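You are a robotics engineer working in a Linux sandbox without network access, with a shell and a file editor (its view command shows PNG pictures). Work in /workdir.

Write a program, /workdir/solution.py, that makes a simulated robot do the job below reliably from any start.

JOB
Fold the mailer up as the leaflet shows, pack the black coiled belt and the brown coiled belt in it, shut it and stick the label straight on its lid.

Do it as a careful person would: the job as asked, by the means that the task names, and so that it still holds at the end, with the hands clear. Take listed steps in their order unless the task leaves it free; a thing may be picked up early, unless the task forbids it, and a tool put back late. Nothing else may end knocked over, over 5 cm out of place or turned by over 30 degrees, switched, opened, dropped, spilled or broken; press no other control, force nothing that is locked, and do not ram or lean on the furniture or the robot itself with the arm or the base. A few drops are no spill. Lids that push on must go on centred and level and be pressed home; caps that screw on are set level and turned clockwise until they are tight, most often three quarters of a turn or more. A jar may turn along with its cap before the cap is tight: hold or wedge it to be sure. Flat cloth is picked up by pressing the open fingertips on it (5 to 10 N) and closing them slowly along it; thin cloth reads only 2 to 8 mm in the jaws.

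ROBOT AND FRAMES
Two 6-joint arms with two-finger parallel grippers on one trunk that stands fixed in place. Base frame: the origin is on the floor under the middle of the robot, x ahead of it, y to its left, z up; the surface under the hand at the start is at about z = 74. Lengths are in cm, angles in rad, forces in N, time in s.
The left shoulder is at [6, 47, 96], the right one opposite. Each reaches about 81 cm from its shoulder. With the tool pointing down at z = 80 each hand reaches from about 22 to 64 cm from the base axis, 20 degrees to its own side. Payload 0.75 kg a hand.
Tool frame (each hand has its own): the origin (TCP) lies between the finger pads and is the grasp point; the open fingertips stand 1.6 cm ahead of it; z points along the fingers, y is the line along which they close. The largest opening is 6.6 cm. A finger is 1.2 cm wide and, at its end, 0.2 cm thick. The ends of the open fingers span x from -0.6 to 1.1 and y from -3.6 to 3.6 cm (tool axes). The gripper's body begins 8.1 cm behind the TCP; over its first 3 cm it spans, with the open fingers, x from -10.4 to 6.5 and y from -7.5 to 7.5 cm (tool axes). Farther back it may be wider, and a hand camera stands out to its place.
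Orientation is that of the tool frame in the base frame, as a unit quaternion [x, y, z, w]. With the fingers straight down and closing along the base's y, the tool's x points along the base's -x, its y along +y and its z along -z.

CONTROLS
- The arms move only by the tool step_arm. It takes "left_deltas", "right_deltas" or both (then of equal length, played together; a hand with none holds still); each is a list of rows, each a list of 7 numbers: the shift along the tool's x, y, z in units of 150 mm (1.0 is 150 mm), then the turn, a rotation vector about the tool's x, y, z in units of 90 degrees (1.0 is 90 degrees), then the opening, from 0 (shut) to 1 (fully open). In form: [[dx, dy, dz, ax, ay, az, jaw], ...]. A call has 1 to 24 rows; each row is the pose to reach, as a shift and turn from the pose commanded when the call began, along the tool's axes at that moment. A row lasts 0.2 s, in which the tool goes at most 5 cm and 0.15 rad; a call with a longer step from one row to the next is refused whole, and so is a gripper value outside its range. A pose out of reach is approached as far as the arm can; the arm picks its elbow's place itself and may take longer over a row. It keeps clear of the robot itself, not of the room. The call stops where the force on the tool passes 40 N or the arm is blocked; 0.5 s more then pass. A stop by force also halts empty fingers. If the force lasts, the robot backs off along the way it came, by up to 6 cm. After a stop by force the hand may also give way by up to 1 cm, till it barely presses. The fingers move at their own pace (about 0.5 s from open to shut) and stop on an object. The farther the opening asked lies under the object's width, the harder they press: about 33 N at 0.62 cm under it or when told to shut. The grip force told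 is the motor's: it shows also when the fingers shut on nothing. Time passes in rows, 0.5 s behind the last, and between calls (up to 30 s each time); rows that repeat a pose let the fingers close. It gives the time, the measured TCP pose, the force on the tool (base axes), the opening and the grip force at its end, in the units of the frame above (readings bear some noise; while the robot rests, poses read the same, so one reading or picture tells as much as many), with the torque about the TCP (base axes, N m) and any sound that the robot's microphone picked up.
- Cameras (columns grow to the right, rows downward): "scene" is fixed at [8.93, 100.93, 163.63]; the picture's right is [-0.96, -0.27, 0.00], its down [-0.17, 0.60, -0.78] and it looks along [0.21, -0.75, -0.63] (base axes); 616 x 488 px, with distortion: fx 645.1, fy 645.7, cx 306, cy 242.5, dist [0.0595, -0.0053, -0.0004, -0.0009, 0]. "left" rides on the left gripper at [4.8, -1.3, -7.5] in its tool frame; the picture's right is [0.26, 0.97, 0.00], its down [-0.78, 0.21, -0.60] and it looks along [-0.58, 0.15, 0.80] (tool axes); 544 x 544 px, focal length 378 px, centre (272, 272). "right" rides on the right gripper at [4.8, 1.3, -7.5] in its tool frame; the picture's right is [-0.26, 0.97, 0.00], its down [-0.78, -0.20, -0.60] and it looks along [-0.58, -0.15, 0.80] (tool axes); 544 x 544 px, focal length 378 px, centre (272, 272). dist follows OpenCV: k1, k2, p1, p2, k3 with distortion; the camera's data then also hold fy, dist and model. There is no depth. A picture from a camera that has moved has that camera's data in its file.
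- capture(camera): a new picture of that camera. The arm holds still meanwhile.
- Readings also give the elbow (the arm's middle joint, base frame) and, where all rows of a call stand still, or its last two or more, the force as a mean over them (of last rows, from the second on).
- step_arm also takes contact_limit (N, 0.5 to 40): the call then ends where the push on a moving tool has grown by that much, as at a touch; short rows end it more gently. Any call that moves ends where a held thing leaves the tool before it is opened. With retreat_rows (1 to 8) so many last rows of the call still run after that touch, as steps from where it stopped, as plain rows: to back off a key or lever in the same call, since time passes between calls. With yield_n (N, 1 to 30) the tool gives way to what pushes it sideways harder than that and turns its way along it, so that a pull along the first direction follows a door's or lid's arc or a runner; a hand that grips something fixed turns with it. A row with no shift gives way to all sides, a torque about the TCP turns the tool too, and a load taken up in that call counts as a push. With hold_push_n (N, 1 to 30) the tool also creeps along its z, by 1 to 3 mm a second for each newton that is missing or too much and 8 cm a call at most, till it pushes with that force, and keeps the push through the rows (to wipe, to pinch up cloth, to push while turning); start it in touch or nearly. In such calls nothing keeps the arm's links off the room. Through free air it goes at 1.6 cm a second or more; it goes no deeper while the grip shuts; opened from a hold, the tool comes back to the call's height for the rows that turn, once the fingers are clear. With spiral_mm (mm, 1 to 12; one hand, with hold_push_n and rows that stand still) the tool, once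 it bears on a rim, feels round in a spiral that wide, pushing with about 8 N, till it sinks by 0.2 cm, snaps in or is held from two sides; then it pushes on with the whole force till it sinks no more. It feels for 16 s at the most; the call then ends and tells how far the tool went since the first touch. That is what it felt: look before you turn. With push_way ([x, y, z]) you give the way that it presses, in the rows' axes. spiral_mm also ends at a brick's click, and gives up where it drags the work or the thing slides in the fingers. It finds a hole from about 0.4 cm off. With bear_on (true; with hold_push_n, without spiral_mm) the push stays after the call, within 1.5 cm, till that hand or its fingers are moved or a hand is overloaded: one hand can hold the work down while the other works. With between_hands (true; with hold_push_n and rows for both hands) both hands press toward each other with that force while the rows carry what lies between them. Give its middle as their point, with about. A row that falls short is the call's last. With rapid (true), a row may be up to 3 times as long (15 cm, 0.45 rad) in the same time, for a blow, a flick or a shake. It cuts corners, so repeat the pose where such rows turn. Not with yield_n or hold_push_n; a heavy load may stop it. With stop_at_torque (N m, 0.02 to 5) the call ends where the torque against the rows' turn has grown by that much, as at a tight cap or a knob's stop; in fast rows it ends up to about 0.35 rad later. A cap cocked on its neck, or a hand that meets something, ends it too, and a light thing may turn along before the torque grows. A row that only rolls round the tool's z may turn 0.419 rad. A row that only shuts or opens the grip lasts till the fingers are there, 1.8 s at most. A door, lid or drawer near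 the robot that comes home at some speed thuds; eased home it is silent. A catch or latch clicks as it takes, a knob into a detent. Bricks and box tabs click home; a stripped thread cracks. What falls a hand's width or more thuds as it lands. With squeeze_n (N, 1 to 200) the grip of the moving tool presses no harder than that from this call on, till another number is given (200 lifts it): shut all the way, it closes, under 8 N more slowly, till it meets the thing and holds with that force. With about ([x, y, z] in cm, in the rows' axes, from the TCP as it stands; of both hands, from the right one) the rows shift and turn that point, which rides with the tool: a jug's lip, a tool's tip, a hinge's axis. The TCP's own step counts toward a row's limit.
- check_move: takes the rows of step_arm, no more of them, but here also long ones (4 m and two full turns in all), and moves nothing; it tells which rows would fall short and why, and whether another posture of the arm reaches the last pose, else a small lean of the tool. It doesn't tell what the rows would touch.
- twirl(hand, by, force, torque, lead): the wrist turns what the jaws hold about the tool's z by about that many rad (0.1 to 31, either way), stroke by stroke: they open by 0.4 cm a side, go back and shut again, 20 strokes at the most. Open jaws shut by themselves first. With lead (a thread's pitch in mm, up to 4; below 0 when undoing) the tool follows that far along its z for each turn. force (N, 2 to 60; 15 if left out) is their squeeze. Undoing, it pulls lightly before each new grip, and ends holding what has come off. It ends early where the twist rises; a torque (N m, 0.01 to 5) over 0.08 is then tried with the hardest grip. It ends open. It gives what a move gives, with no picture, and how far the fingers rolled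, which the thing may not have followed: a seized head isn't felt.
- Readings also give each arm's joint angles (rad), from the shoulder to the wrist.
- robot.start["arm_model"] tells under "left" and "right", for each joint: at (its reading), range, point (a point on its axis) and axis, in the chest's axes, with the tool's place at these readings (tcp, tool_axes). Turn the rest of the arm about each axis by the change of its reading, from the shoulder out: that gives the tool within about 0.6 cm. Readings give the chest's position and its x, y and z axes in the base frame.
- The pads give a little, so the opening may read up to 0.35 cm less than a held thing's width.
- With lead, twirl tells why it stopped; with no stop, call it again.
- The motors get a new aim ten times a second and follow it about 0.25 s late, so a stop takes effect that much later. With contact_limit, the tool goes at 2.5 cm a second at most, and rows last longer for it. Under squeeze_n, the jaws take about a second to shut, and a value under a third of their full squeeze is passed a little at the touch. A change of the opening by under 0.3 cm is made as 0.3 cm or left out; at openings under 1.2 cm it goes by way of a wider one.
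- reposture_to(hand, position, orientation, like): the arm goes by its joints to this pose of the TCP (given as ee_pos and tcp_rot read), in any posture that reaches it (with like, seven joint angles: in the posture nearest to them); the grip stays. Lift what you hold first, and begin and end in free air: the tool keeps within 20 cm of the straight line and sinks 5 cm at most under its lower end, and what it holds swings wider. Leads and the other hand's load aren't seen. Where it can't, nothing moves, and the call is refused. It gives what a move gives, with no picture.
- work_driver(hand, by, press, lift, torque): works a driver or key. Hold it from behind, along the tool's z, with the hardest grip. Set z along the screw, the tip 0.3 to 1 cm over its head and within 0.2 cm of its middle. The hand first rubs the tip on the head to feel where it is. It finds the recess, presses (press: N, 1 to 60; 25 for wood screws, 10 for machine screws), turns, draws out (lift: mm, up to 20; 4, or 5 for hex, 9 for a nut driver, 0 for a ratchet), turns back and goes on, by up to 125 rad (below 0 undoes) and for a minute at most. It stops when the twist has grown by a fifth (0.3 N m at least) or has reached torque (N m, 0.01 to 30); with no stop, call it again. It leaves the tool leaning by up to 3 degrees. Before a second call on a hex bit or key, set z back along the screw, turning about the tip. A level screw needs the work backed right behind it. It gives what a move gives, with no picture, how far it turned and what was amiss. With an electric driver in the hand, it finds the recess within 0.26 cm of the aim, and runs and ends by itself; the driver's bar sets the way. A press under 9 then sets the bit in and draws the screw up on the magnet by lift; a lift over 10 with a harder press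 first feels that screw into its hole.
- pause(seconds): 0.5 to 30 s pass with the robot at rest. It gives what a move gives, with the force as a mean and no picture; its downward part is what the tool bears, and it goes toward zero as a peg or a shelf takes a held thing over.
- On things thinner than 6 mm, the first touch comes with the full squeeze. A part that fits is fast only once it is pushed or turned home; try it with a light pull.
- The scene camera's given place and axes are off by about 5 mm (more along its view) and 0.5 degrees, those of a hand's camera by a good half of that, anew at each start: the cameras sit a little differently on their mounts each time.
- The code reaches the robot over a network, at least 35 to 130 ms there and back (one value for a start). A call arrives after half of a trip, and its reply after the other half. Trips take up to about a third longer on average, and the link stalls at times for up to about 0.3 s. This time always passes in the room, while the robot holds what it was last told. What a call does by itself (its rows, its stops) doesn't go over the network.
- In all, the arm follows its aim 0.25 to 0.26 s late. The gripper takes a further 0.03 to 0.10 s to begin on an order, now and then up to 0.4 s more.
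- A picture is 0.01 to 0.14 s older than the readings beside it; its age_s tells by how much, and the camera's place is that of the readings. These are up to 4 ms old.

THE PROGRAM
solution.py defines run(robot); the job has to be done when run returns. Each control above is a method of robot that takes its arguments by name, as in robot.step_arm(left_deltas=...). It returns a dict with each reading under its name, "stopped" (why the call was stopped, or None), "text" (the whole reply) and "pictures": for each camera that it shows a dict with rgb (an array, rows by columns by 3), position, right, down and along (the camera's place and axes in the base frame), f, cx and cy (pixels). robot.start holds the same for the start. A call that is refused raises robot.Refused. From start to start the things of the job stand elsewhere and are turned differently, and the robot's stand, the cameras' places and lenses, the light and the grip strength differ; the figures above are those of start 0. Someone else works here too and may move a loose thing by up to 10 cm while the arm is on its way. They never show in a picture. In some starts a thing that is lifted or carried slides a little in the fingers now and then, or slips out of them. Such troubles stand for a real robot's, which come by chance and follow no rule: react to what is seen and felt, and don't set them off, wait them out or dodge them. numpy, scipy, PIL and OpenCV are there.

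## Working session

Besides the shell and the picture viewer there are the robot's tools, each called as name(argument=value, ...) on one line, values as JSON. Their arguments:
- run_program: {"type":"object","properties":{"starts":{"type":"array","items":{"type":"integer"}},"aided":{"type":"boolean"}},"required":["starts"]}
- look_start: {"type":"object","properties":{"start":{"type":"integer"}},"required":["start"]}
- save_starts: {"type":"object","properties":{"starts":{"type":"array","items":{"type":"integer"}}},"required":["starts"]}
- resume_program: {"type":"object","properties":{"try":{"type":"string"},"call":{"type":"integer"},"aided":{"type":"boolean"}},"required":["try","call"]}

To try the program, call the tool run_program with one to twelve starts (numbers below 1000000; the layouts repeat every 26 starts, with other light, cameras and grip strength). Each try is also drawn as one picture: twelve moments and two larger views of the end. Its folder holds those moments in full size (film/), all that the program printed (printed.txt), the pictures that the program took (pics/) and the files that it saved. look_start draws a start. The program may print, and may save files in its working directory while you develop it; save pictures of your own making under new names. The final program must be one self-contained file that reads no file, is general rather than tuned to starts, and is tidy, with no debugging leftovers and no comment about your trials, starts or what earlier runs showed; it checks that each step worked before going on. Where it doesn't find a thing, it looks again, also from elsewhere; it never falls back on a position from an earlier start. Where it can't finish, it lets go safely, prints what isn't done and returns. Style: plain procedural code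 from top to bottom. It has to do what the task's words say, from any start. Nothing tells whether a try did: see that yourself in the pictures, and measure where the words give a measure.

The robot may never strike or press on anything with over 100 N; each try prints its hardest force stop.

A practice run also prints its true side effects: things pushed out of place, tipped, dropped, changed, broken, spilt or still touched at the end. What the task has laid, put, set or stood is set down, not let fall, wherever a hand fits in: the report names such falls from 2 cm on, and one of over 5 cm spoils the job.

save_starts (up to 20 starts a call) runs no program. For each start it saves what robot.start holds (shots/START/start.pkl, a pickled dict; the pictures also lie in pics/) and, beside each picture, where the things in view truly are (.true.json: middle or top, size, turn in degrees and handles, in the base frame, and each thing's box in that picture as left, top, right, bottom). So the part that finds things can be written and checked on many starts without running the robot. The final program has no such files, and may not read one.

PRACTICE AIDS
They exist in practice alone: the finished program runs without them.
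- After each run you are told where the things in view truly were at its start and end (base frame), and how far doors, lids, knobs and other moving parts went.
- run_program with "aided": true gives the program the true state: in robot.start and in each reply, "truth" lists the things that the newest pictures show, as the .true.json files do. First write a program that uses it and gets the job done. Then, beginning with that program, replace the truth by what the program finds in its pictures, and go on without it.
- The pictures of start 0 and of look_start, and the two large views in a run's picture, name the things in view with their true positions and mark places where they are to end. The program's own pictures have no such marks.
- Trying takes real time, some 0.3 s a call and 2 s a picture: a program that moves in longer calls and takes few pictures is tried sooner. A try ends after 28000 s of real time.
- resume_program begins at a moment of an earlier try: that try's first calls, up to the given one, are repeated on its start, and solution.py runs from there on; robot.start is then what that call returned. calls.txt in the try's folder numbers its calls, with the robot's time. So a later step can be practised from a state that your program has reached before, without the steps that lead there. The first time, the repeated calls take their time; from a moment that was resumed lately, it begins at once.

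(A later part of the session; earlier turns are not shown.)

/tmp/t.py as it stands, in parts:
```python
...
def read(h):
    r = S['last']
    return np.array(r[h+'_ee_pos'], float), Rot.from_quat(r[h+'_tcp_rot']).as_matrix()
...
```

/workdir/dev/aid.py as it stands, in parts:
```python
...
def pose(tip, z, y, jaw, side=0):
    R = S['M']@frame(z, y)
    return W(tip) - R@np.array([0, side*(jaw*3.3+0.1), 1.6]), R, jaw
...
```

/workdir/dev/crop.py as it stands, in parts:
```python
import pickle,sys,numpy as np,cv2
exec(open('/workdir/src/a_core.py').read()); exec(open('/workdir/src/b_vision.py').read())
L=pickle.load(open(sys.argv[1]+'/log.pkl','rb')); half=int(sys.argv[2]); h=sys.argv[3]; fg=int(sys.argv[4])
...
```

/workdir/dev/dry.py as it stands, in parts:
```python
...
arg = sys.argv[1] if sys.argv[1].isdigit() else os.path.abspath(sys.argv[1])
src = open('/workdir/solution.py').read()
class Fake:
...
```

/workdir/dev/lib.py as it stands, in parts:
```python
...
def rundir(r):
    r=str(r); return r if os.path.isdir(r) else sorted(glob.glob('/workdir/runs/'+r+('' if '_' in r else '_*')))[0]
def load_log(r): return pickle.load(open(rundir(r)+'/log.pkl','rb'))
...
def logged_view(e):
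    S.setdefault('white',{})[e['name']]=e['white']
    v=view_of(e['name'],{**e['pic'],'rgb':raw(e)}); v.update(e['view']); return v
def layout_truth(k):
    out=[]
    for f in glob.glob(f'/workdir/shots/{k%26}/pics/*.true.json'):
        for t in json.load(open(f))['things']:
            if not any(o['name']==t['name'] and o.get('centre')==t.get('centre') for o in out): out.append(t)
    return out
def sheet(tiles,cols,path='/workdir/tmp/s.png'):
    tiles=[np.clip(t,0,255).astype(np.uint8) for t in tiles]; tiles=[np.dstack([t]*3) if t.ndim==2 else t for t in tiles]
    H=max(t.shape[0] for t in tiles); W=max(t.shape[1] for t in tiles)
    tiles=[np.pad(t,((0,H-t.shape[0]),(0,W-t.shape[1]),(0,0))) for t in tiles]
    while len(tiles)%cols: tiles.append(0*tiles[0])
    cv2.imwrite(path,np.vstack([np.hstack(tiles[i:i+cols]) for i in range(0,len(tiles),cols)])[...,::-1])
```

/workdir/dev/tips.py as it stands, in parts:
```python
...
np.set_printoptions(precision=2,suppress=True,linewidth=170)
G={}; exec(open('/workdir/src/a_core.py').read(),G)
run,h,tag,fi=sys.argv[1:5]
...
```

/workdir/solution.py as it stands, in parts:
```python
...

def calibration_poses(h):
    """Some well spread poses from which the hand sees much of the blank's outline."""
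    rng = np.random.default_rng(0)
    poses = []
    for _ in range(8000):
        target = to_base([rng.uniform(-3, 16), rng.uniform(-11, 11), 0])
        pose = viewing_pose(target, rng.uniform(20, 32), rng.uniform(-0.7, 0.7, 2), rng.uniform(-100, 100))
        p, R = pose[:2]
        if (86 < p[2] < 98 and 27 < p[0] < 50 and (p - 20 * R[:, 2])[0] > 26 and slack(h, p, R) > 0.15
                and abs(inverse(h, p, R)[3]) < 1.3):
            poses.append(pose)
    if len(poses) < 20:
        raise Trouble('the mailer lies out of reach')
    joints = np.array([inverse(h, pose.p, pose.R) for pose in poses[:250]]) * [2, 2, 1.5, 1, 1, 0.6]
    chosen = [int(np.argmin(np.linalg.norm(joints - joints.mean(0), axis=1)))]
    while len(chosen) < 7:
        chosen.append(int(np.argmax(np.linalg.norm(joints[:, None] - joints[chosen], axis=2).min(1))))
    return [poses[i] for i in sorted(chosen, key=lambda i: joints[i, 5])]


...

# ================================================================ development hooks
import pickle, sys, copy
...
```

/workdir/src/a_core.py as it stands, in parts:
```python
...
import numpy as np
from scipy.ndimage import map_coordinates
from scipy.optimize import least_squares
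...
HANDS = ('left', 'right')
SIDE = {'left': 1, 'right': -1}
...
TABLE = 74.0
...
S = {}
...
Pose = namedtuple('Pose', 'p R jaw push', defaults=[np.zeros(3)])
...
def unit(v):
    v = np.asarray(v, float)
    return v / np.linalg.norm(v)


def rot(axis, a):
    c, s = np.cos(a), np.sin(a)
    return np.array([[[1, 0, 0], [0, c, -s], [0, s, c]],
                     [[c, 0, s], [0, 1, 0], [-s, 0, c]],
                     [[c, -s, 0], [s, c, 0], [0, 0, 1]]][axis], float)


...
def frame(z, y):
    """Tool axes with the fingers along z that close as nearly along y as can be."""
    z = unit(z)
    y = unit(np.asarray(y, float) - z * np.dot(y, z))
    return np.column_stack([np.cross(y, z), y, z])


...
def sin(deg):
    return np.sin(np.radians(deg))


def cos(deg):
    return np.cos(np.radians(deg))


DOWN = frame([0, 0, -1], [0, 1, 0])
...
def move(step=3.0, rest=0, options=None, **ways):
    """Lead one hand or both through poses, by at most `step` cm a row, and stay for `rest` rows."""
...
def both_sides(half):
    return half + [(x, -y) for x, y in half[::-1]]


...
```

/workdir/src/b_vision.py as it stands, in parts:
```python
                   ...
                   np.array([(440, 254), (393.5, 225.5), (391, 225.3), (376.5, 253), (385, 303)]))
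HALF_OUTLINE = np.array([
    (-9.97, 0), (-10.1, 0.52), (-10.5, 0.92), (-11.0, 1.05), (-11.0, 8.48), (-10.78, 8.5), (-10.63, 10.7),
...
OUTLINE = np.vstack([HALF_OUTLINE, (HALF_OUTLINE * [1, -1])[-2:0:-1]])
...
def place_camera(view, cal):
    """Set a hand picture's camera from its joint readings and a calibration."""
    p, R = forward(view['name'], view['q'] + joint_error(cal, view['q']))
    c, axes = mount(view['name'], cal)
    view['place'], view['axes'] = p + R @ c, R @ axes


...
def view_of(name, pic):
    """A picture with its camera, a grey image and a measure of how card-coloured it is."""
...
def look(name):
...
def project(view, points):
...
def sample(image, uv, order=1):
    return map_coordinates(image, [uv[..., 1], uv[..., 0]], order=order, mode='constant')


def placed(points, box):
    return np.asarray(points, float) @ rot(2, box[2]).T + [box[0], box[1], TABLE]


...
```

View /workdir/tmp/s.png

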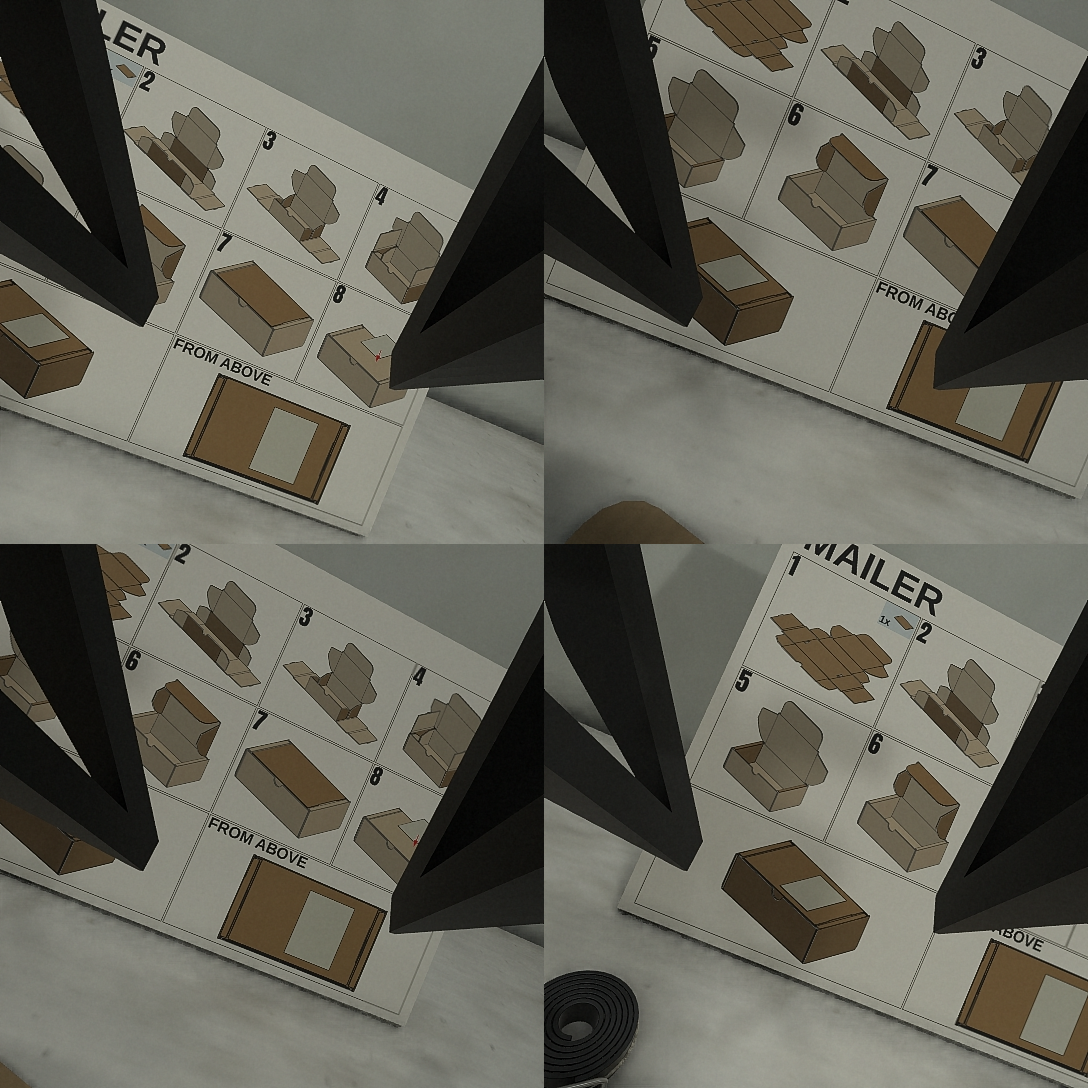

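```bash
cd /workdir && cat > src/c_setup.py <<'E'
# ---------------------------------------------------------------- what stands on the table

MAP_STEP = 0.5
MAP = np.stack([*np.meshgrid(np.arange(5, 90, MAP_STEP), np.arange(-60, 75, MAP_STEP), indexing='ij'),
                np.full((170, 270), TABLE)], -1)
BELT_RADIUS, BELT_HEIGHT, FEEDER_HEIGHT = 2.6, 1.8, 7.5
LABEL = np.array(both_sides([(-4, 3), (4, 3)]))
FEEDER = np.array(both_sides([(-1.65, 6), (10.15, 6)]))
# For each colour of belt, the range of its red over its green.
BELT_COLOURS = {'black': (0.6, 1.13), 'brown': (1.22, 1.95), 'red': (2.05, 20)}


def top_view(views, height):
    """The table from above, pieced together from the steepest views; true for things of this height."""
    points = MAP + height * Z
    steepest, rgb = np.zeros(MAP.shape[:2]), np.zeros(MAP.shape, np.float32)
    for view in views:
        free = np.ones(view['grey'].shape, np.uint8)
        if view['name'] in HANDS:
            free = cv2.fillPoly(free, FINGER_SHADES, 0)[:, ::SIDE[view['name']]]
        uv, rays = project(view, points), points - view['place']
        steep = -rays[..., 2] / np.linalg.norm(rays, axis=2) * sample(free, uv, 0) * (rays @ view['axes'][:, 2] > 1)
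        take = steep > steepest
        rgb[take] = sample_rgb(view, uv[take]) / np.percentile(view['grey'], 90)
        steepest = np.maximum(steepest, steep)
    return rgb


def card_and_table(rgb):
    """Masks of what is card-coloured and of what is as pale as the table, which counts as 1."""
    grey = rgb.mean(-1)
    share = (rgb[..., 0] - rgb[..., 2]) / (grey + 0.1)
    return (share > 0.2) & (share < 0.8) & (grey > 0.16), (abs(share) < 0.1) & (grey > 0.45)


def painted(polygon, pose):
    """The cells of the map that a polygon covers."""
    cells = (polygon @ rot(2, pose[2])[:2, :2].T + pose[:2] - MAP[0, 0, :2]) / MAP_STEP
    return cv2.fillPoly(np.zeros(MAP.shape[:2], np.uint8), [np.int32(cells[:, ::-1] + 0.5)], 1)


def widened(mask, by):
    return distance_transform_edt(mask == 0) * MAP_STEP <= by


def locate(evidence, inside, around):
    """How well and where a shape, drawn about the map's cell (60, 60), best covers evidence with none around it."""
    shape = np.where(inside, 1 / inside.sum(), -1.0 * around / (around & ~inside).sum())[:121, :121]
    evidence, best = np.pad(evidence, 60).astype(np.float32), (-1, None)
    for yaw in range(-180, 180, 3):
        turned = cv2.warpAffine(shape.astype(np.float32), cv2.getRotationMatrix2D((60, 60), yaw, 1), shape.shape)
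        score = cv2.matchTemplate(evidence, turned, cv2.TM_CCORR) / 2
        i, j = np.unravel_index(score.argmax(), score.shape)
        best = max(best, (score[i, j], np.r_[MAP[i, j, :2], np.radians(yaw)]), key=lambda x: x[0])
    return best


def drawn(polygon):
    return painted(polygon, np.r_[MAP[60, 60, :2], 0]) > 0


def find_blank(views):
    """The rough place of the flat blank, or None."""
    card, table = np.sum([card_and_table(top_view([view], 0)) for view in views], 0)
    score, box = locate((card - table) / (card + table + 0.3), drawn(OUTLINE), widened(drawn(OUTLINE), 3))
    return box if score > 0.35 else None


def find_label(views):
    """The rough place of the label on its dark feeder, X pointing into the feeder, or None."""
    grey = top_view(views, FEEDER_HEIGHT).mean(2)
    evidence = np.clip((grey - 0.55) * 4, -1, 1) * (grey > 0)
    score, label = locate(evidence, drawn(LABEL), drawn(FEEDER))
    return label if score > 0.55 else None


def find_belt(rgb, colour):
    """The rough place of a belt in a top view: a ring of its colour with something paler all round.  Or None."""
    low, high = BELT_COLOURS[colour]
    red, green = rgb[..., 0], rgb[..., 1]
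    belt = (red > low * green) & (red < high * green) & (green < 0.55) & (green > 0)
    belt &= rgb[..., 2] > 0.72 * green
    clear = card_and_table(rgb)[0] | (green > 0.5)
    x, y = (np.mgrid[-9:10, -9:10] * MAP_STEP)
    radius, sector = np.hypot(x, y), (np.arctan2(y, x) / np.pi * 3).astype(int) + 3 * (y < 0)

    def share(mask, where):
        return cv2.filter2D(mask.astype(np.float32), -1, (where / where.sum()).astype(np.float32))
    inner = [share(belt, (radius > 1.1) & (radius < 2.4) & (sector == k)) for k in np.unique(sector)]
    outer = share(clear & ~belt, (radius > 3.2) & (radius < 4.3))
    score = (np.min(inner, 0) + np.mean(inner, 0)) / 2 * outer
    i, j = np.unravel_index(score.argmax(), score.shape)
    S['score'] = score[i, j], np.where(np.linalg.norm(MAP - MAP[i, j], axis=2) > 5, score, 0).max()
    return MAP[i, j, :2].copy() if score[i, j] > 0.4 else None


def find_table_edge(rgb):
    """The table's near edge, as its inward normal and its distance from the robot."""
    card, table = card_and_table(rgb)
    near = (np.linalg.norm(MAP[..., :2] - [30, 0], axis=2) < 42) & (rgb.sum(2) > 0) & ~card
    cells, votes = MAP[near][:, :2], np.where(table[near], 1, -1)
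    lines = []
    for angle in range(-80, 81, 2):
        normal = np.array([cos(angle), sin(angle)])
        order = np.argsort(cells @ normal)
        outside = np.cumsum(votes[order])
        lines.append((outside.min(), normal, cells[order[outside.argmin()]] @ normal))
    return min(lines, key=lambda line: line[0])[1:]


def find_leaflet(rgb):
    """The heights of the leaning leaflet over the map.  It shows by its pictures, which are card-coloured too."""
    normal, edge = S['edge']
    others = painted(OUTLINE, S['box'])
    for belt in S['belts'].values():
        others[np.linalg.norm(MAP[..., :2] - belt, axis=2) < BELT_RADIUS] = 1
    prints = card_and_table(rgb)[0] & ~widened(others, 3) & (MAP[..., :2] @ normal > edge + 25)
    prints = cv2.morphologyEx(prints.astype(np.uint8), cv2.MORPH_OPEN, np.ones((4, 4)))
    count, groups = cv2.connectedComponents(widened(prints, 6).astype(np.uint8))
    if count < 2:
        return np.zeros(prints.shape)
    cells = MAP[(groups == np.bincount(groups[prints > 0]).argmax()) & (prints > 0)][:, :2]
    hull = cv2.convexHull(np.float32(np.vstack([cells, cells + 30 * normal])))[:, 0]
    return 0.9 * MAP_STEP * distance_transform_edt(widened(painted(hull, np.zeros(3)), 4.5))


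def survey(views):
    """Find the table's edge, the leaflet, the feeder and the belts.  True if all that is needed was seen."""
    flat, higher = top_view(views, 0), top_view(views, BELT_HEIGHT)
    S['edge'], S['label'] = find_table_edge(flat), find_label(views)
    belts = {colour: find_belt(higher, colour) for colour in BELT_COLOURS}
    S['belts'] = {colour: belt for colour, belt in belts.items() if belt is not None}
    S['leaflet'] = find_leaflet(flat)
    return S['label'] is not None and 'black' in S['belts'] and 'brown' in S['belts']


# ---------------------------------------------------------------- getting ready

def park_pose(h):
    return Pose(np.array([27.0, 36.0 * SIDE[h], 101.0]), DOWN, 1.0)


def viewing_pose(target, distance, lean, roll):
    """A pose whose camera looks at a point, the fingers leaning by (x, y) and rolled."""
    R = frame([lean[0], lean[1], -1], [-sin(roll), cos(roll), 0])
    return Pose(target - R @ (np.array([4.8, 0, -7.5]) + distance * unit([-0.42, 0, 0.9])), R, 1.0)


def overview():
    """Pictures of the whole table from high above."""
    views = []
    for h, s in SIDE.items():
        for x, y, lean in ((38, 4, (-0.2, -0.45)), (58, 18, (0.05, -0.3)), (42, 38, (-0.25, 0))):
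            move(step=4, **{h: viewing_pose(np.array([x, s * y, TABLE]), 44, (lean[0], s * lean[1]), 0)})
            views.append(look(h))
        move(step=4, **{h: park_pose(h)})
    return views


E
python3 - <<'E'
old=open('/workdir/solution.py').read()
a=old.index('def calibration_poses'); b=old.index('# ================================================================ development')
open('/workdir/src/c_setup.py','a').write(old[a:b].rstrip()+'\n\n\n')
s=open('/workdir/src/a_core.py').read()
s=s.replace("from scipy.ndimage import map_coordinates","from scipy.ndimage import distance_transform_edt, map_coordinates")
open('/workdir/src/a_core.py','w').write(s)
s=open('/workdir/src/b_vision.py').read()
s=s.replace("HALF_OUTLINE = np.array([","FINGER_SHADES = [np.int32([(0, 150), (178, 138), (178, 215), (70, 420), (90, 544), (0, 544)]),\n                 np.int32([(544, 290), (395, 195), (352, 245), (372, 400), (430, 544), (544, 544)])]\nHALF_OUTLINE = np.array([",1)
s=s.replace("def placed(points, box):","def sample_rgb(view, uv):\n    return np.stack([sample(view['rgb'][..., c], uv) for c in range(3)], -1)\n\n\ndef placed(points, box):")
open('/workdir/src/b_vision.py','w').write(s)
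E
cat > tmp/o2.py <<'E'
exec(open('/workdir/dev/lib.py').read())
tiles=[]
for r in sys.argv[1:] or ['071_start0']+['072_start%d'%k for k in (2,8,12,14,21,25)]:
    L=load_log(r); V=[logged_view(e) for e in L[:20]]; k=int(r.split('start')[1])
    cal=pickle.load(open(rundir(r)+'/cal.pkl','rb')); S['box']=cal['box']
    for v in V: place_camera(v,cal[v['name']]['cal'])
    t=time.time(); ok=survey(V); t=time.time()-t
    tr=layout_truth(k); lab=[x for x in tr if x['name']=='label'][0]; B=[np.array(x['centre'][:2]) for x in tr if x['name']=='coiled belt']
    hi=top_view(V,1.8); sc=[]
    for c in BELT_COLOURS:
        p=find_belt(hi,c); sc.append('%s %.2f/%.2f'%(c,*S['score'])+('' if p is None else ' e%.1f'%min(np.linalg.norm(p-b) for b in B)))
    print(k,ok,'%.1fs'%t,'edge',S['edge'],'label',None if S['label'] is None else (S['label']-[*lab['centre'][:2],np.radians(lab['yaw']+90)])*[1,1,57.3],sc)
    im=np.clip(hi*200,0,255); im[...,0]+=np.minimum(S['leaflet'],1)*70; im[abs(MAP[...,:2]@S['edge'][0]-S['edge'][1])<0.3]=(255,0,0)
    if S['label'] is not None: im[painted(FEEDER,S['label'])>0,1]+=60
    tiles.append(cv2.resize(im[::-1,::-1],None,fx=1.5,fy=1.5))
sheet(tiles,3)
for k in range(26):
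    st=pickle.load(open(f'/workdir/shots/{k}/start.pkl','rb')); S['white']={}
    b=find_blank([view_of(n,p) for n,p in st['pictures'].items()]); m=[x for x in layout_truth(k) if x['name']=='mailer'][0]
    e=None if b is None else (b-[*m['centre'][:2],np.radians(m['yaw']+90)])*[1,1,57.3]
    if e is None or abs(e[:2]).max()>2 or abs(e[2])>5: print('blank',k,e)
E
python3 tmp/o2.py
```

```text
0 True 0.9s edge (array([1., 0.]), np.float64(18.5)) label [-0.5 -0.1 -1. ] ['black 0.95/0.91 e0.6', 'brown 0.94/0.31 e0.6', 'red 0.83/0.00 e16.2']
2 True 0.7s edge (array([1., 0.]), np.float64(17.5)) label [  -5.5   -19.6  -113.01] ['black 1.00/0.77 e0.6', 'brown 0.65/0.39 e15.5', 'red 0.02/0.00']
8 True 1.1s edge (array([1., 0.]), np.float64(18.5)) label [-0.1  0.5 -2. ] ['black 1.00/0.96 e0.6', 'brown 0.94/0.73 e0.1', 'red 0.01/0.00']
12 True 1.1s edge (array([1., 0.]), np.float64(17.5)) label [ -16.4    69.1  -172.01] ['black 1.00/0.75 e0.6', 'brown 0.97/0.37 e0.2', 'red 0.51/0.01 e11.1']
14 True 1.0s edge (array([1., 0.]), np.float64(18.5)) label [ -25.    -27.8  -202.01] ['black 1.00/0.72 e1.1', 'brown 0.97/0.42 e0.5', 'red 0.92/0.00 e10.7']
21 True 1.0s edge (array([1., 0.]), np.float64(17.5)) label [-14.4  -24.3  -79.01] ['black 0.99/0.75 e0.4', 'brown 0.91/0.36 e0.1', 'red 0.23/0.00']
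25 True 0.9s edge (array([ 0.85, -0.53]), np.float64(28.618299369342537)) label [ 0.5  1.3 -4. ] ['black 0.99/0.72 e1.6', 'brown 0.98/0.50 e1.1', 'red 0.92/0.00 e11.6']
blank 0 [ 1.3 -2.7 -1. ]
blank 24 [-0.6 -2.3  0. ]
```

View /workdir/tmp/s.png

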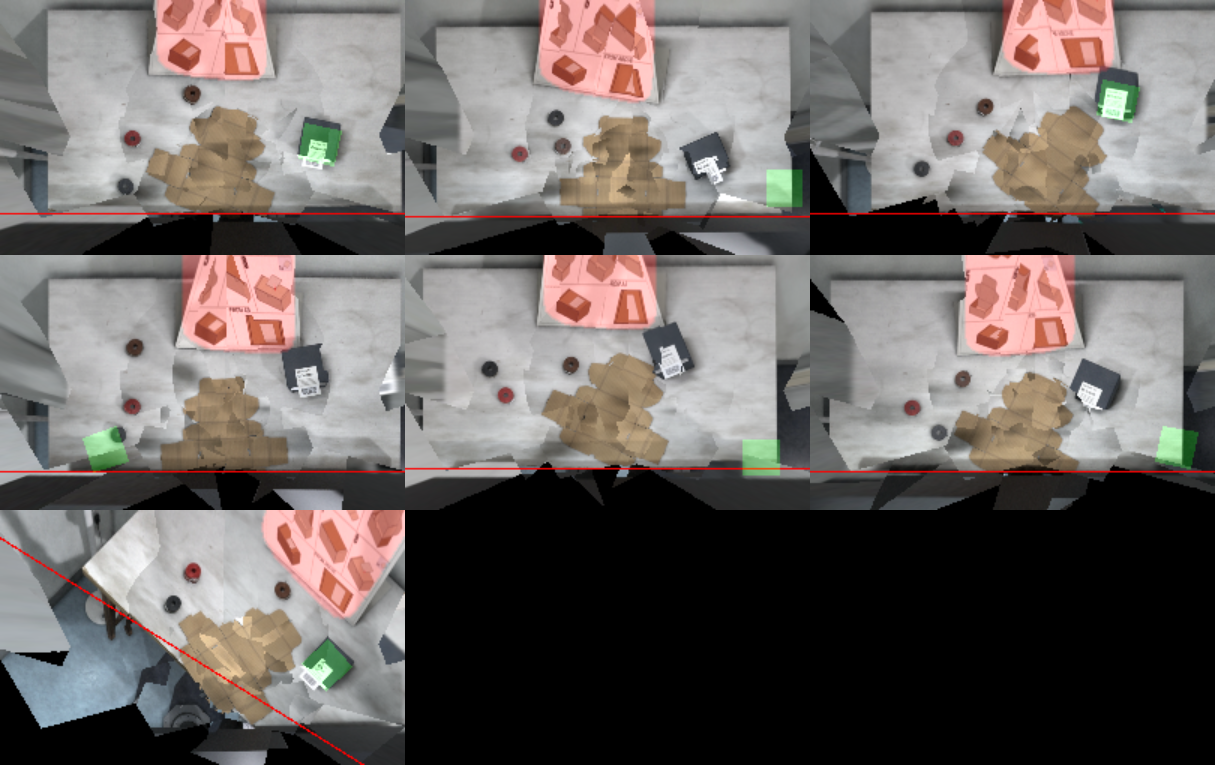

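```bash
cd /workdir && python3 - <<'E'
s=open('/workdir/src/c_setup.py').read()
a=s.index('def locate('); b=s.index('def find_leaflet')
s=s[:a]+'''def drawn(polygon):
    return painted(polygon, np.r_[MAP[60, 60, :2], 0]) > 0


def locate(parts):
    """How well and where some `drawn` shapes together best cover the evidence (0 to 1) that goes with each."""
    best = (-1, None)
    for yaw in range(-180, 180, 3):
        score = 1
        for shape, evidence in parts:
            turned = cv2.warpAffine(np.float32(shape[:121, :121] / shape.sum()),
                                    cv2.getRotationMatrix2D((60, 60), yaw, 1), (121, 121))
            score = score * cv2.matchTemplate(np.pad(np.float32(evidence), 60), turned, cv2.TM_CCORR)
        i, j = np.unravel_index(score.argmax(), score.shape)
        best = max(best, (score[i, j], np.r_[MAP[i, j, :2], np.radians(yaw)]), key=lambda x: x[0])
    S['score'] = best[0]
    return best


def find_blank(views):
    """The rough place of the flat blank, or None."""
    card, table = np.sum([card_and_table(top_view([view], 0)) for view in views], 0)
    share, blank = (card + 0.15) / (card + table + 0.3), drawn(OUTLINE)
    score, box = locate([(blank, share), (widened(blank, 3) & ~blank, 1 - share)])
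    return box if score > 0.42 else None


def find_label(views):
    """The rough place of the printed label on its dark feeder, X pointing into the feeder, or None."""
    grey = top_view(views, FEEDER_HEIGHT).mean(2)
    pale, label, feeder = np.clip(grey * 4 - 1.7, 0, 1), drawn(LABEL), drawn(FEEDER)
    ink = cv2.dilate(np.uint8(cv2.morphologyEx(grey, cv2.MORPH_BLACKHAT, np.ones((4, 4))) > 0.12), np.ones((3, 3)))
    score, label = locate([(label, pale), (drawn(0.7 * LABEL), ink), (feeder & ~label, (1 - pale) * (grey > 0)),
                           (widened(feeder, 9) & ~widened(feeder, 5), grey > 0.4)])
    return label if score > 0.25 else None


def colour_of(place, views):
    """The colour of a belt that lies at a place, or None if it is no belt's."""
    ring = np.array([[place[0] + 1.8 * cos(a), place[1] + 1.8 * sin(a), TABLE + BELT_HEIGHT] for a in range(0, 360, 15)])
    seen = [np.median(sample_rgb(view, project(view, ring)), 0) for view in views if steepness(view, ring).min() > 0.6]
    if not seen:
        return None
    red, green, blue = np.exp(np.mean(np.log(np.array(seen) + 1), 0))
    S['score'] = (red / green, blue / green, len(seen))
    if blue < 0.74 * green:
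        return None
    return 'black' if red < 1.12 * green else 'red' if red > 1.2 * green + 2.5 * (green - blue) else 'brown'


def find_belts(views):
    """The rough places of the belts, by colour: dark rings with something paler all round."""
    green = top_view(views, BELT_HEIGHT)[..., 1]
    x, y = np.mgrid[-9:10, -9:10] * MAP_STEP
    radius, contrasts = np.hypot(x, y), []
    for a in range(0, 360, 45):
        sector = x * cos(a) + y * sin(a) > cos(25) * radius
        inner, outer = (cv2.filter2D(green, -1, np.float32(mask / mask.sum())) for mask in
                        (sector & (abs(radius - 1.7) < 0.6), sector & (abs(radius - 3.7) < 0.6)))
        contrasts.append((outer - inner) / (outer + 0.1) * (inner > 0.02))
    score, belts = np.sort(contrasts, 0)[:4].mean(0), {}
    score[(MAP[..., :2] @ S['edge'][0] < S['edge'][1] + 2) | (np.linalg.norm(MAP[..., :2], axis=2) > 85)] = 0
    while score.max() > 0.2:
        place = MAP[np.unravel_index(score.argmax(), score.shape)][:2].copy()
        belts.setdefault(colour_of(place, views), place)
        print('     ', place, '%.2f' % score.max(), colour_of(place, views), np.array(S['score']))
        score[np.linalg.norm(MAP[..., :2] - place, axis=2) < 2 * BELT_RADIUS] = 0
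    belts.pop(None, None)
    return belts


def find_table_edge(rgb):
    """The table's near edge, as its inward normal and its distance from the robot."""
    card, table = card_and_table(rgb)
    near = (np.linalg.norm(MAP[..., :2] - [30, 0], axis=2) < 50) & (rgb.sum(2) > 0) & ~card
    cells, votes, lines = MAP[near][:, :2], np.where(table[near], 1, -1), []
    for angle in range(-80, 81):
        normal = np.array([cos(angle), sin(angle)])
        strips, depths = np.histogram(cells @ normal, np.arange(0, 45, MAP_STEP), weights=votes)
        steps = np.convolve(strips, [1] * 8 + [-1] * 8, 'valid')
        lines.append((steps.max(), normal, depths[steps.argmax() + 8]))
    return max(lines, key=lambda line: line[0])[1:]


'''+s[b:]
a=s.index('def top_view('); b=s.index('def card_and_table')
s=s[:a]+'''def steepness(view, points):
    """How steeply a camera looks down on points: 1 is straight down, 0 is out of the picture or behind a finger."""
    free, rays = np.ones(view['grey'].shape, np.uint8), points - view['place']
    if view['name'] in HANDS:
        free = cv2.fillPoly(free, FINGER_SHADES, 0)[:, ::SIDE[view['name']]]
    seen = sample(free, project(view, points), 0) * (rays @ view['axes'][:, 2] > 1)
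    return -rays[..., 2] / np.linalg.norm(rays, axis=-1) * seen


def top_view(views, height):
    """The table from above, pieced together from the steepest views; true for things of this height."""
    points = MAP + height * Z
    steepest, rgb = np.zeros(MAP.shape[:2]), np.zeros(MAP.shape, np.float32)
    for view in views:
        steep = steepness(view, points)
        take = steep > steepest
        rgb[take] = sample_rgb(view, project(view, points[take])) / np.percentile(view['grey'], 90)
        steepest = np.maximum(steepest, steep)
    return rgb


'''+s[b:]
a=s.index("# For each colour of belt"); b=s.index("\n\ndef steepness")
s=s[:a]+s[b:]
a=s.index("    flat, higher = top_view"); b=s.index("    S['leaflet'] = find")
s=s[:a]+'''    flat = top_view(views, 0)
    S['edge'], S['label'] = find_table_edge(flat), find_label(views)
    S['belts'] = find_belts(views)
'''+s[b:]
s=s.replace("np.zeros(3)), 4.5))","np.zeros(3)), 5.5))")
open('/workdir/src/c_setup.py','w').write(s)
s=open('/workdir/tmp/o2.py').read()
a=s.index("    for c in BELT_COLOURS"); b=s.index("    print(k,ok")
s=s[:a]+"    find_label(V); sc=['%.2f'%S['score']]+['%s e%.1f'%(c,min(np.linalg.norm(p-b) for b in B)) for c,p in S['belts'].items()]\n"+s[b:]
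s=s.replace("if e is None or abs(e[:2]).max()>2 or abs(e[2])>5: print('blank',k,e)","if e is None or abs(e[:2]).max()>2 or abs(e[2])>5 or S['score']<0.55: print('blank',k,e,S['score'])")
open('/workdir/tmp/o2.py','w').write(s)
E
python3 tmp/o2.py
```

```text
      [43.5 31. ] 0.59 red [2.51 1.   2.  ]
      [58.5 11. ] 0.57 brown [1.46 0.8  3.  ]
      [28. 33.] 0.48 black [0.95 1.07 1.  ]
      [70.5 16.5] 0.30 brown [1.2  0.79 2.  ]
      [ 40. -26.] 0.28 black [0.91 1.07 4.  ]
      [68.5 11.5] 0.25 brown [1.24 0.75 1.  ]
      [ 38.5 -36. ] 0.25 black [0.94 1.06 3.  ]
      [84.5  4.5] 0.23 None [0.94 1.06 3.  ]
      [25.5 27. ] 0.22 black [1.   0.97 1.  ]
      [67.  -2.5] 0.22 None [1.25 0.72 2.  ]
0 True 2.0s edge (array([1., 0.]), np.float64(19.0)) label [-0.5 -0.1 -1. ] ['0.85', 'red e16.2', 'brown e0.5', 'black e0.6']
      [50.5 24.5] 0.58 black [0.98 1.05 2.  ]
      [38.5 36.5] 0.49 red [2.1  1.02 2.  ]
      [41.  22.5] 0.48 brown [1.29 0.89 3.  ]
      [38.  66.5] 0.42 black [0.92 1.03 1.  ]
      [30.5 66.5] 0.34 black [0.94 1.03 1.  ]
      [63.5 18.5] 0.26 brown [1.22 0.74 2.  ]
      [66.  23.5] 0.25 brown [1.21 0.8  2.  ]
      [ 33.5 -32.5] 0.25 black [1.   0.99 1.  ]
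      [77.5 23.5] 0.22 black [1.07 0.88 1.  ]
2 True 1.9s edge (array([1., 0.]), np.float64(17.5)) label [ 0.  -0.1  1. ] ['0.86', 'black e0.5', 'red e15.0', 'brown e0.9']
      [33.5 37.5] 0.57 black [0.99 1.05 1.  ]
      [54.  16.5] 0.54 brown [1.42 0.83 2.  ]
      [43.5 26.5] 0.52 red [2.31 0.99 2.  ]
      [ 57. -60.] 0.36 None [2.31 0.99 2.  ]
      [69.  1.] 0.32 brown [1.2  0.76 2.  ]
      [ 52. -32.] 0.31 black [0.95 1.03 1.  ]
      [ 57.5 -33.5] 0.25 black [0.93 1.1  1.  ]
      [ 48.5 -60. ] 0.24 None [0.93 1.1  1.  ]
      [45.  55.5] 0.22 None [0.93 1.1  1.  ]
      [ 58. -22.] 0.22 black [0.96 1.07 2.  ]
      [26.  27.5] 0.21 black [1.01 0.98 2.  ]
8 True 2.0s edge (array([1., 0.]), np.float64(19.0)) label [-0.1  0.5 -2. ] ['0.75', 'black e0.5', 'brown e0.6', 'red e14.6']
      [58.5 30. ] 0.57 brown [1.39 0.85 1.  ]
      [39.5 30.5] 0.57 red [2.17 0.99 1.  ]
      [30. 35.] 0.53 black [0.95 1.05 1.  ]
      [38.5 62. ] 0.36 black [0.83 1.09 1.  ]
      [ 49.  -33.5] 0.33 black [0.96 1.05 2.  ]
      [64.   7.5] 0.33 brown [1.2  0.79 1.  ]
      [ 54.5 -60. ] 0.29 None [1.2  0.79 1.  ]
      [ 47.5 -22.5] 0.26 black [0.94 1.1  1.  ]
      [ 41.5 -54.5] 0.22 None [0.94 1.1  1.  ]
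      [84.5 -2.5] 0.21 None [0.94 1.1  1.  ]
      [27.  26.5] 0.20 black [0.99 0.99 1.  ]
12 True 2.1s edge (array([1., 0.]), np.float64(18.0)) label [ 0.1  0.1 -1. ] ['0.75', 'brown e0.3', 'red e11.5', 'black e1.0']
      [51.5 46.5] 0.62 black [0.98 1.05 1.  ]
      [53.  19.5] 0.56 brown [1.39 0.82 3.  ]
      [43. 41.] 0.56 red [2.24 1.   1.  ]
      [ 51.5 -52. ] 0.40 black [0.93 1.08 1.  ]
      [72.  22.5] 0.30 brown [1.2  0.79 2.  ]
      [ 40.5 -51. ] 0.29 black [0.94 1.1  1.  ]
      [ 54.5 -19.5] 0.28 black [0.96 1.08 2.  ]
      [69.5  2.5] 0.25 None [1.26 0.71 2.  ]
      [70.  17.5] 0.23 None [1.23 0.74 2.  ]
      [56. -9.] 0.22 black [0.95 1.06 3.  ]
      [40.5 70.5] 0.20 black [0.99 0.99 1.  ]
14 True 2.1s edge (array([1., 0.]), np.float64(19.0)) label [-0.5  0.2  2. ] ['0.74', 'black e1.0', 'brown e0.5', 'red e10.9']
      [38.5 40.5] 0.54 red [1.98 1.03 1.  ]
      [48. 24.] 0.50 brown [1.26 0.92 1.  ]
      [30.5 32. ] 0.47 black [0.95 1.05 2.  ]
      [ 50.  -51.5] 0.36 black [0.93 1.12 1.  ]
      [61.5 17. ] 0.30 brown [1.2  0.81 2.  ]
      [19.5 47.5] 0.30 None [1.2  0.81 2.  ]
      [ 40.5 -24.5] 0.28 black [0.97 1.03 2.  ]
      [ 44.5 -28.5] 0.22 black [0.98 0.99 1.  ]
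      [61.  -2.5] 0.22 None [1.26 0.71 3.  ]
      [29.5 22.5] 0.22 brown [1.12 0.83 3.  ]
      [ 36.5 -10. ] 0.21 brown [1.15 0.78 5.  ]
21 True 2.1s edge (array([1., 0.]), np.float64(17.5)) label [-0.4  0.2 -4. ] ['0.78', 'red e0.3', 'brown e0.4', 'black e0.4']
      [58. 17.] 0.61 black [0.96 1.05 2.  ]
      [ 62.5 -19.5] 0.59 brown [1.43 0.82 2.  ]
      [69.  10.5] 0.56 red [2.74 0.99 1.  ]
      [ 74.5 -23. ] 0.34 brown [1.22 0.76 2.  ]
      [ 82.  -19.5] 0.31 None [1.21 0.73 1.  ]
      [ 39.  -28.5] 0.27 black [0.94 1.07 4.  ]
      [ 45. -54.] 0.25 None [0.94 1.07 4.  ]
      [ 32.5 -36. ] 0.23 black [0.92 1.07 1.  ]
      [ 65.  -34.5] 0.20 None [1.24 0.72 2.  ]
25 True 1.9s edge (array([ 0.71, -0.71]), np.float64(17.0)) label [ 0.5  1.3 -4. ] ['0.81', 'black e1.6', 'brown e1.3', 'red e11.2']
blank 0 [ 1.3 -2.7 -1. ] 0.6070946
blank 13 [-0.5 -1.7  0. ] 0.5336894
blank 24 [-0.6 -2.3  0. ] 0.6794875
```

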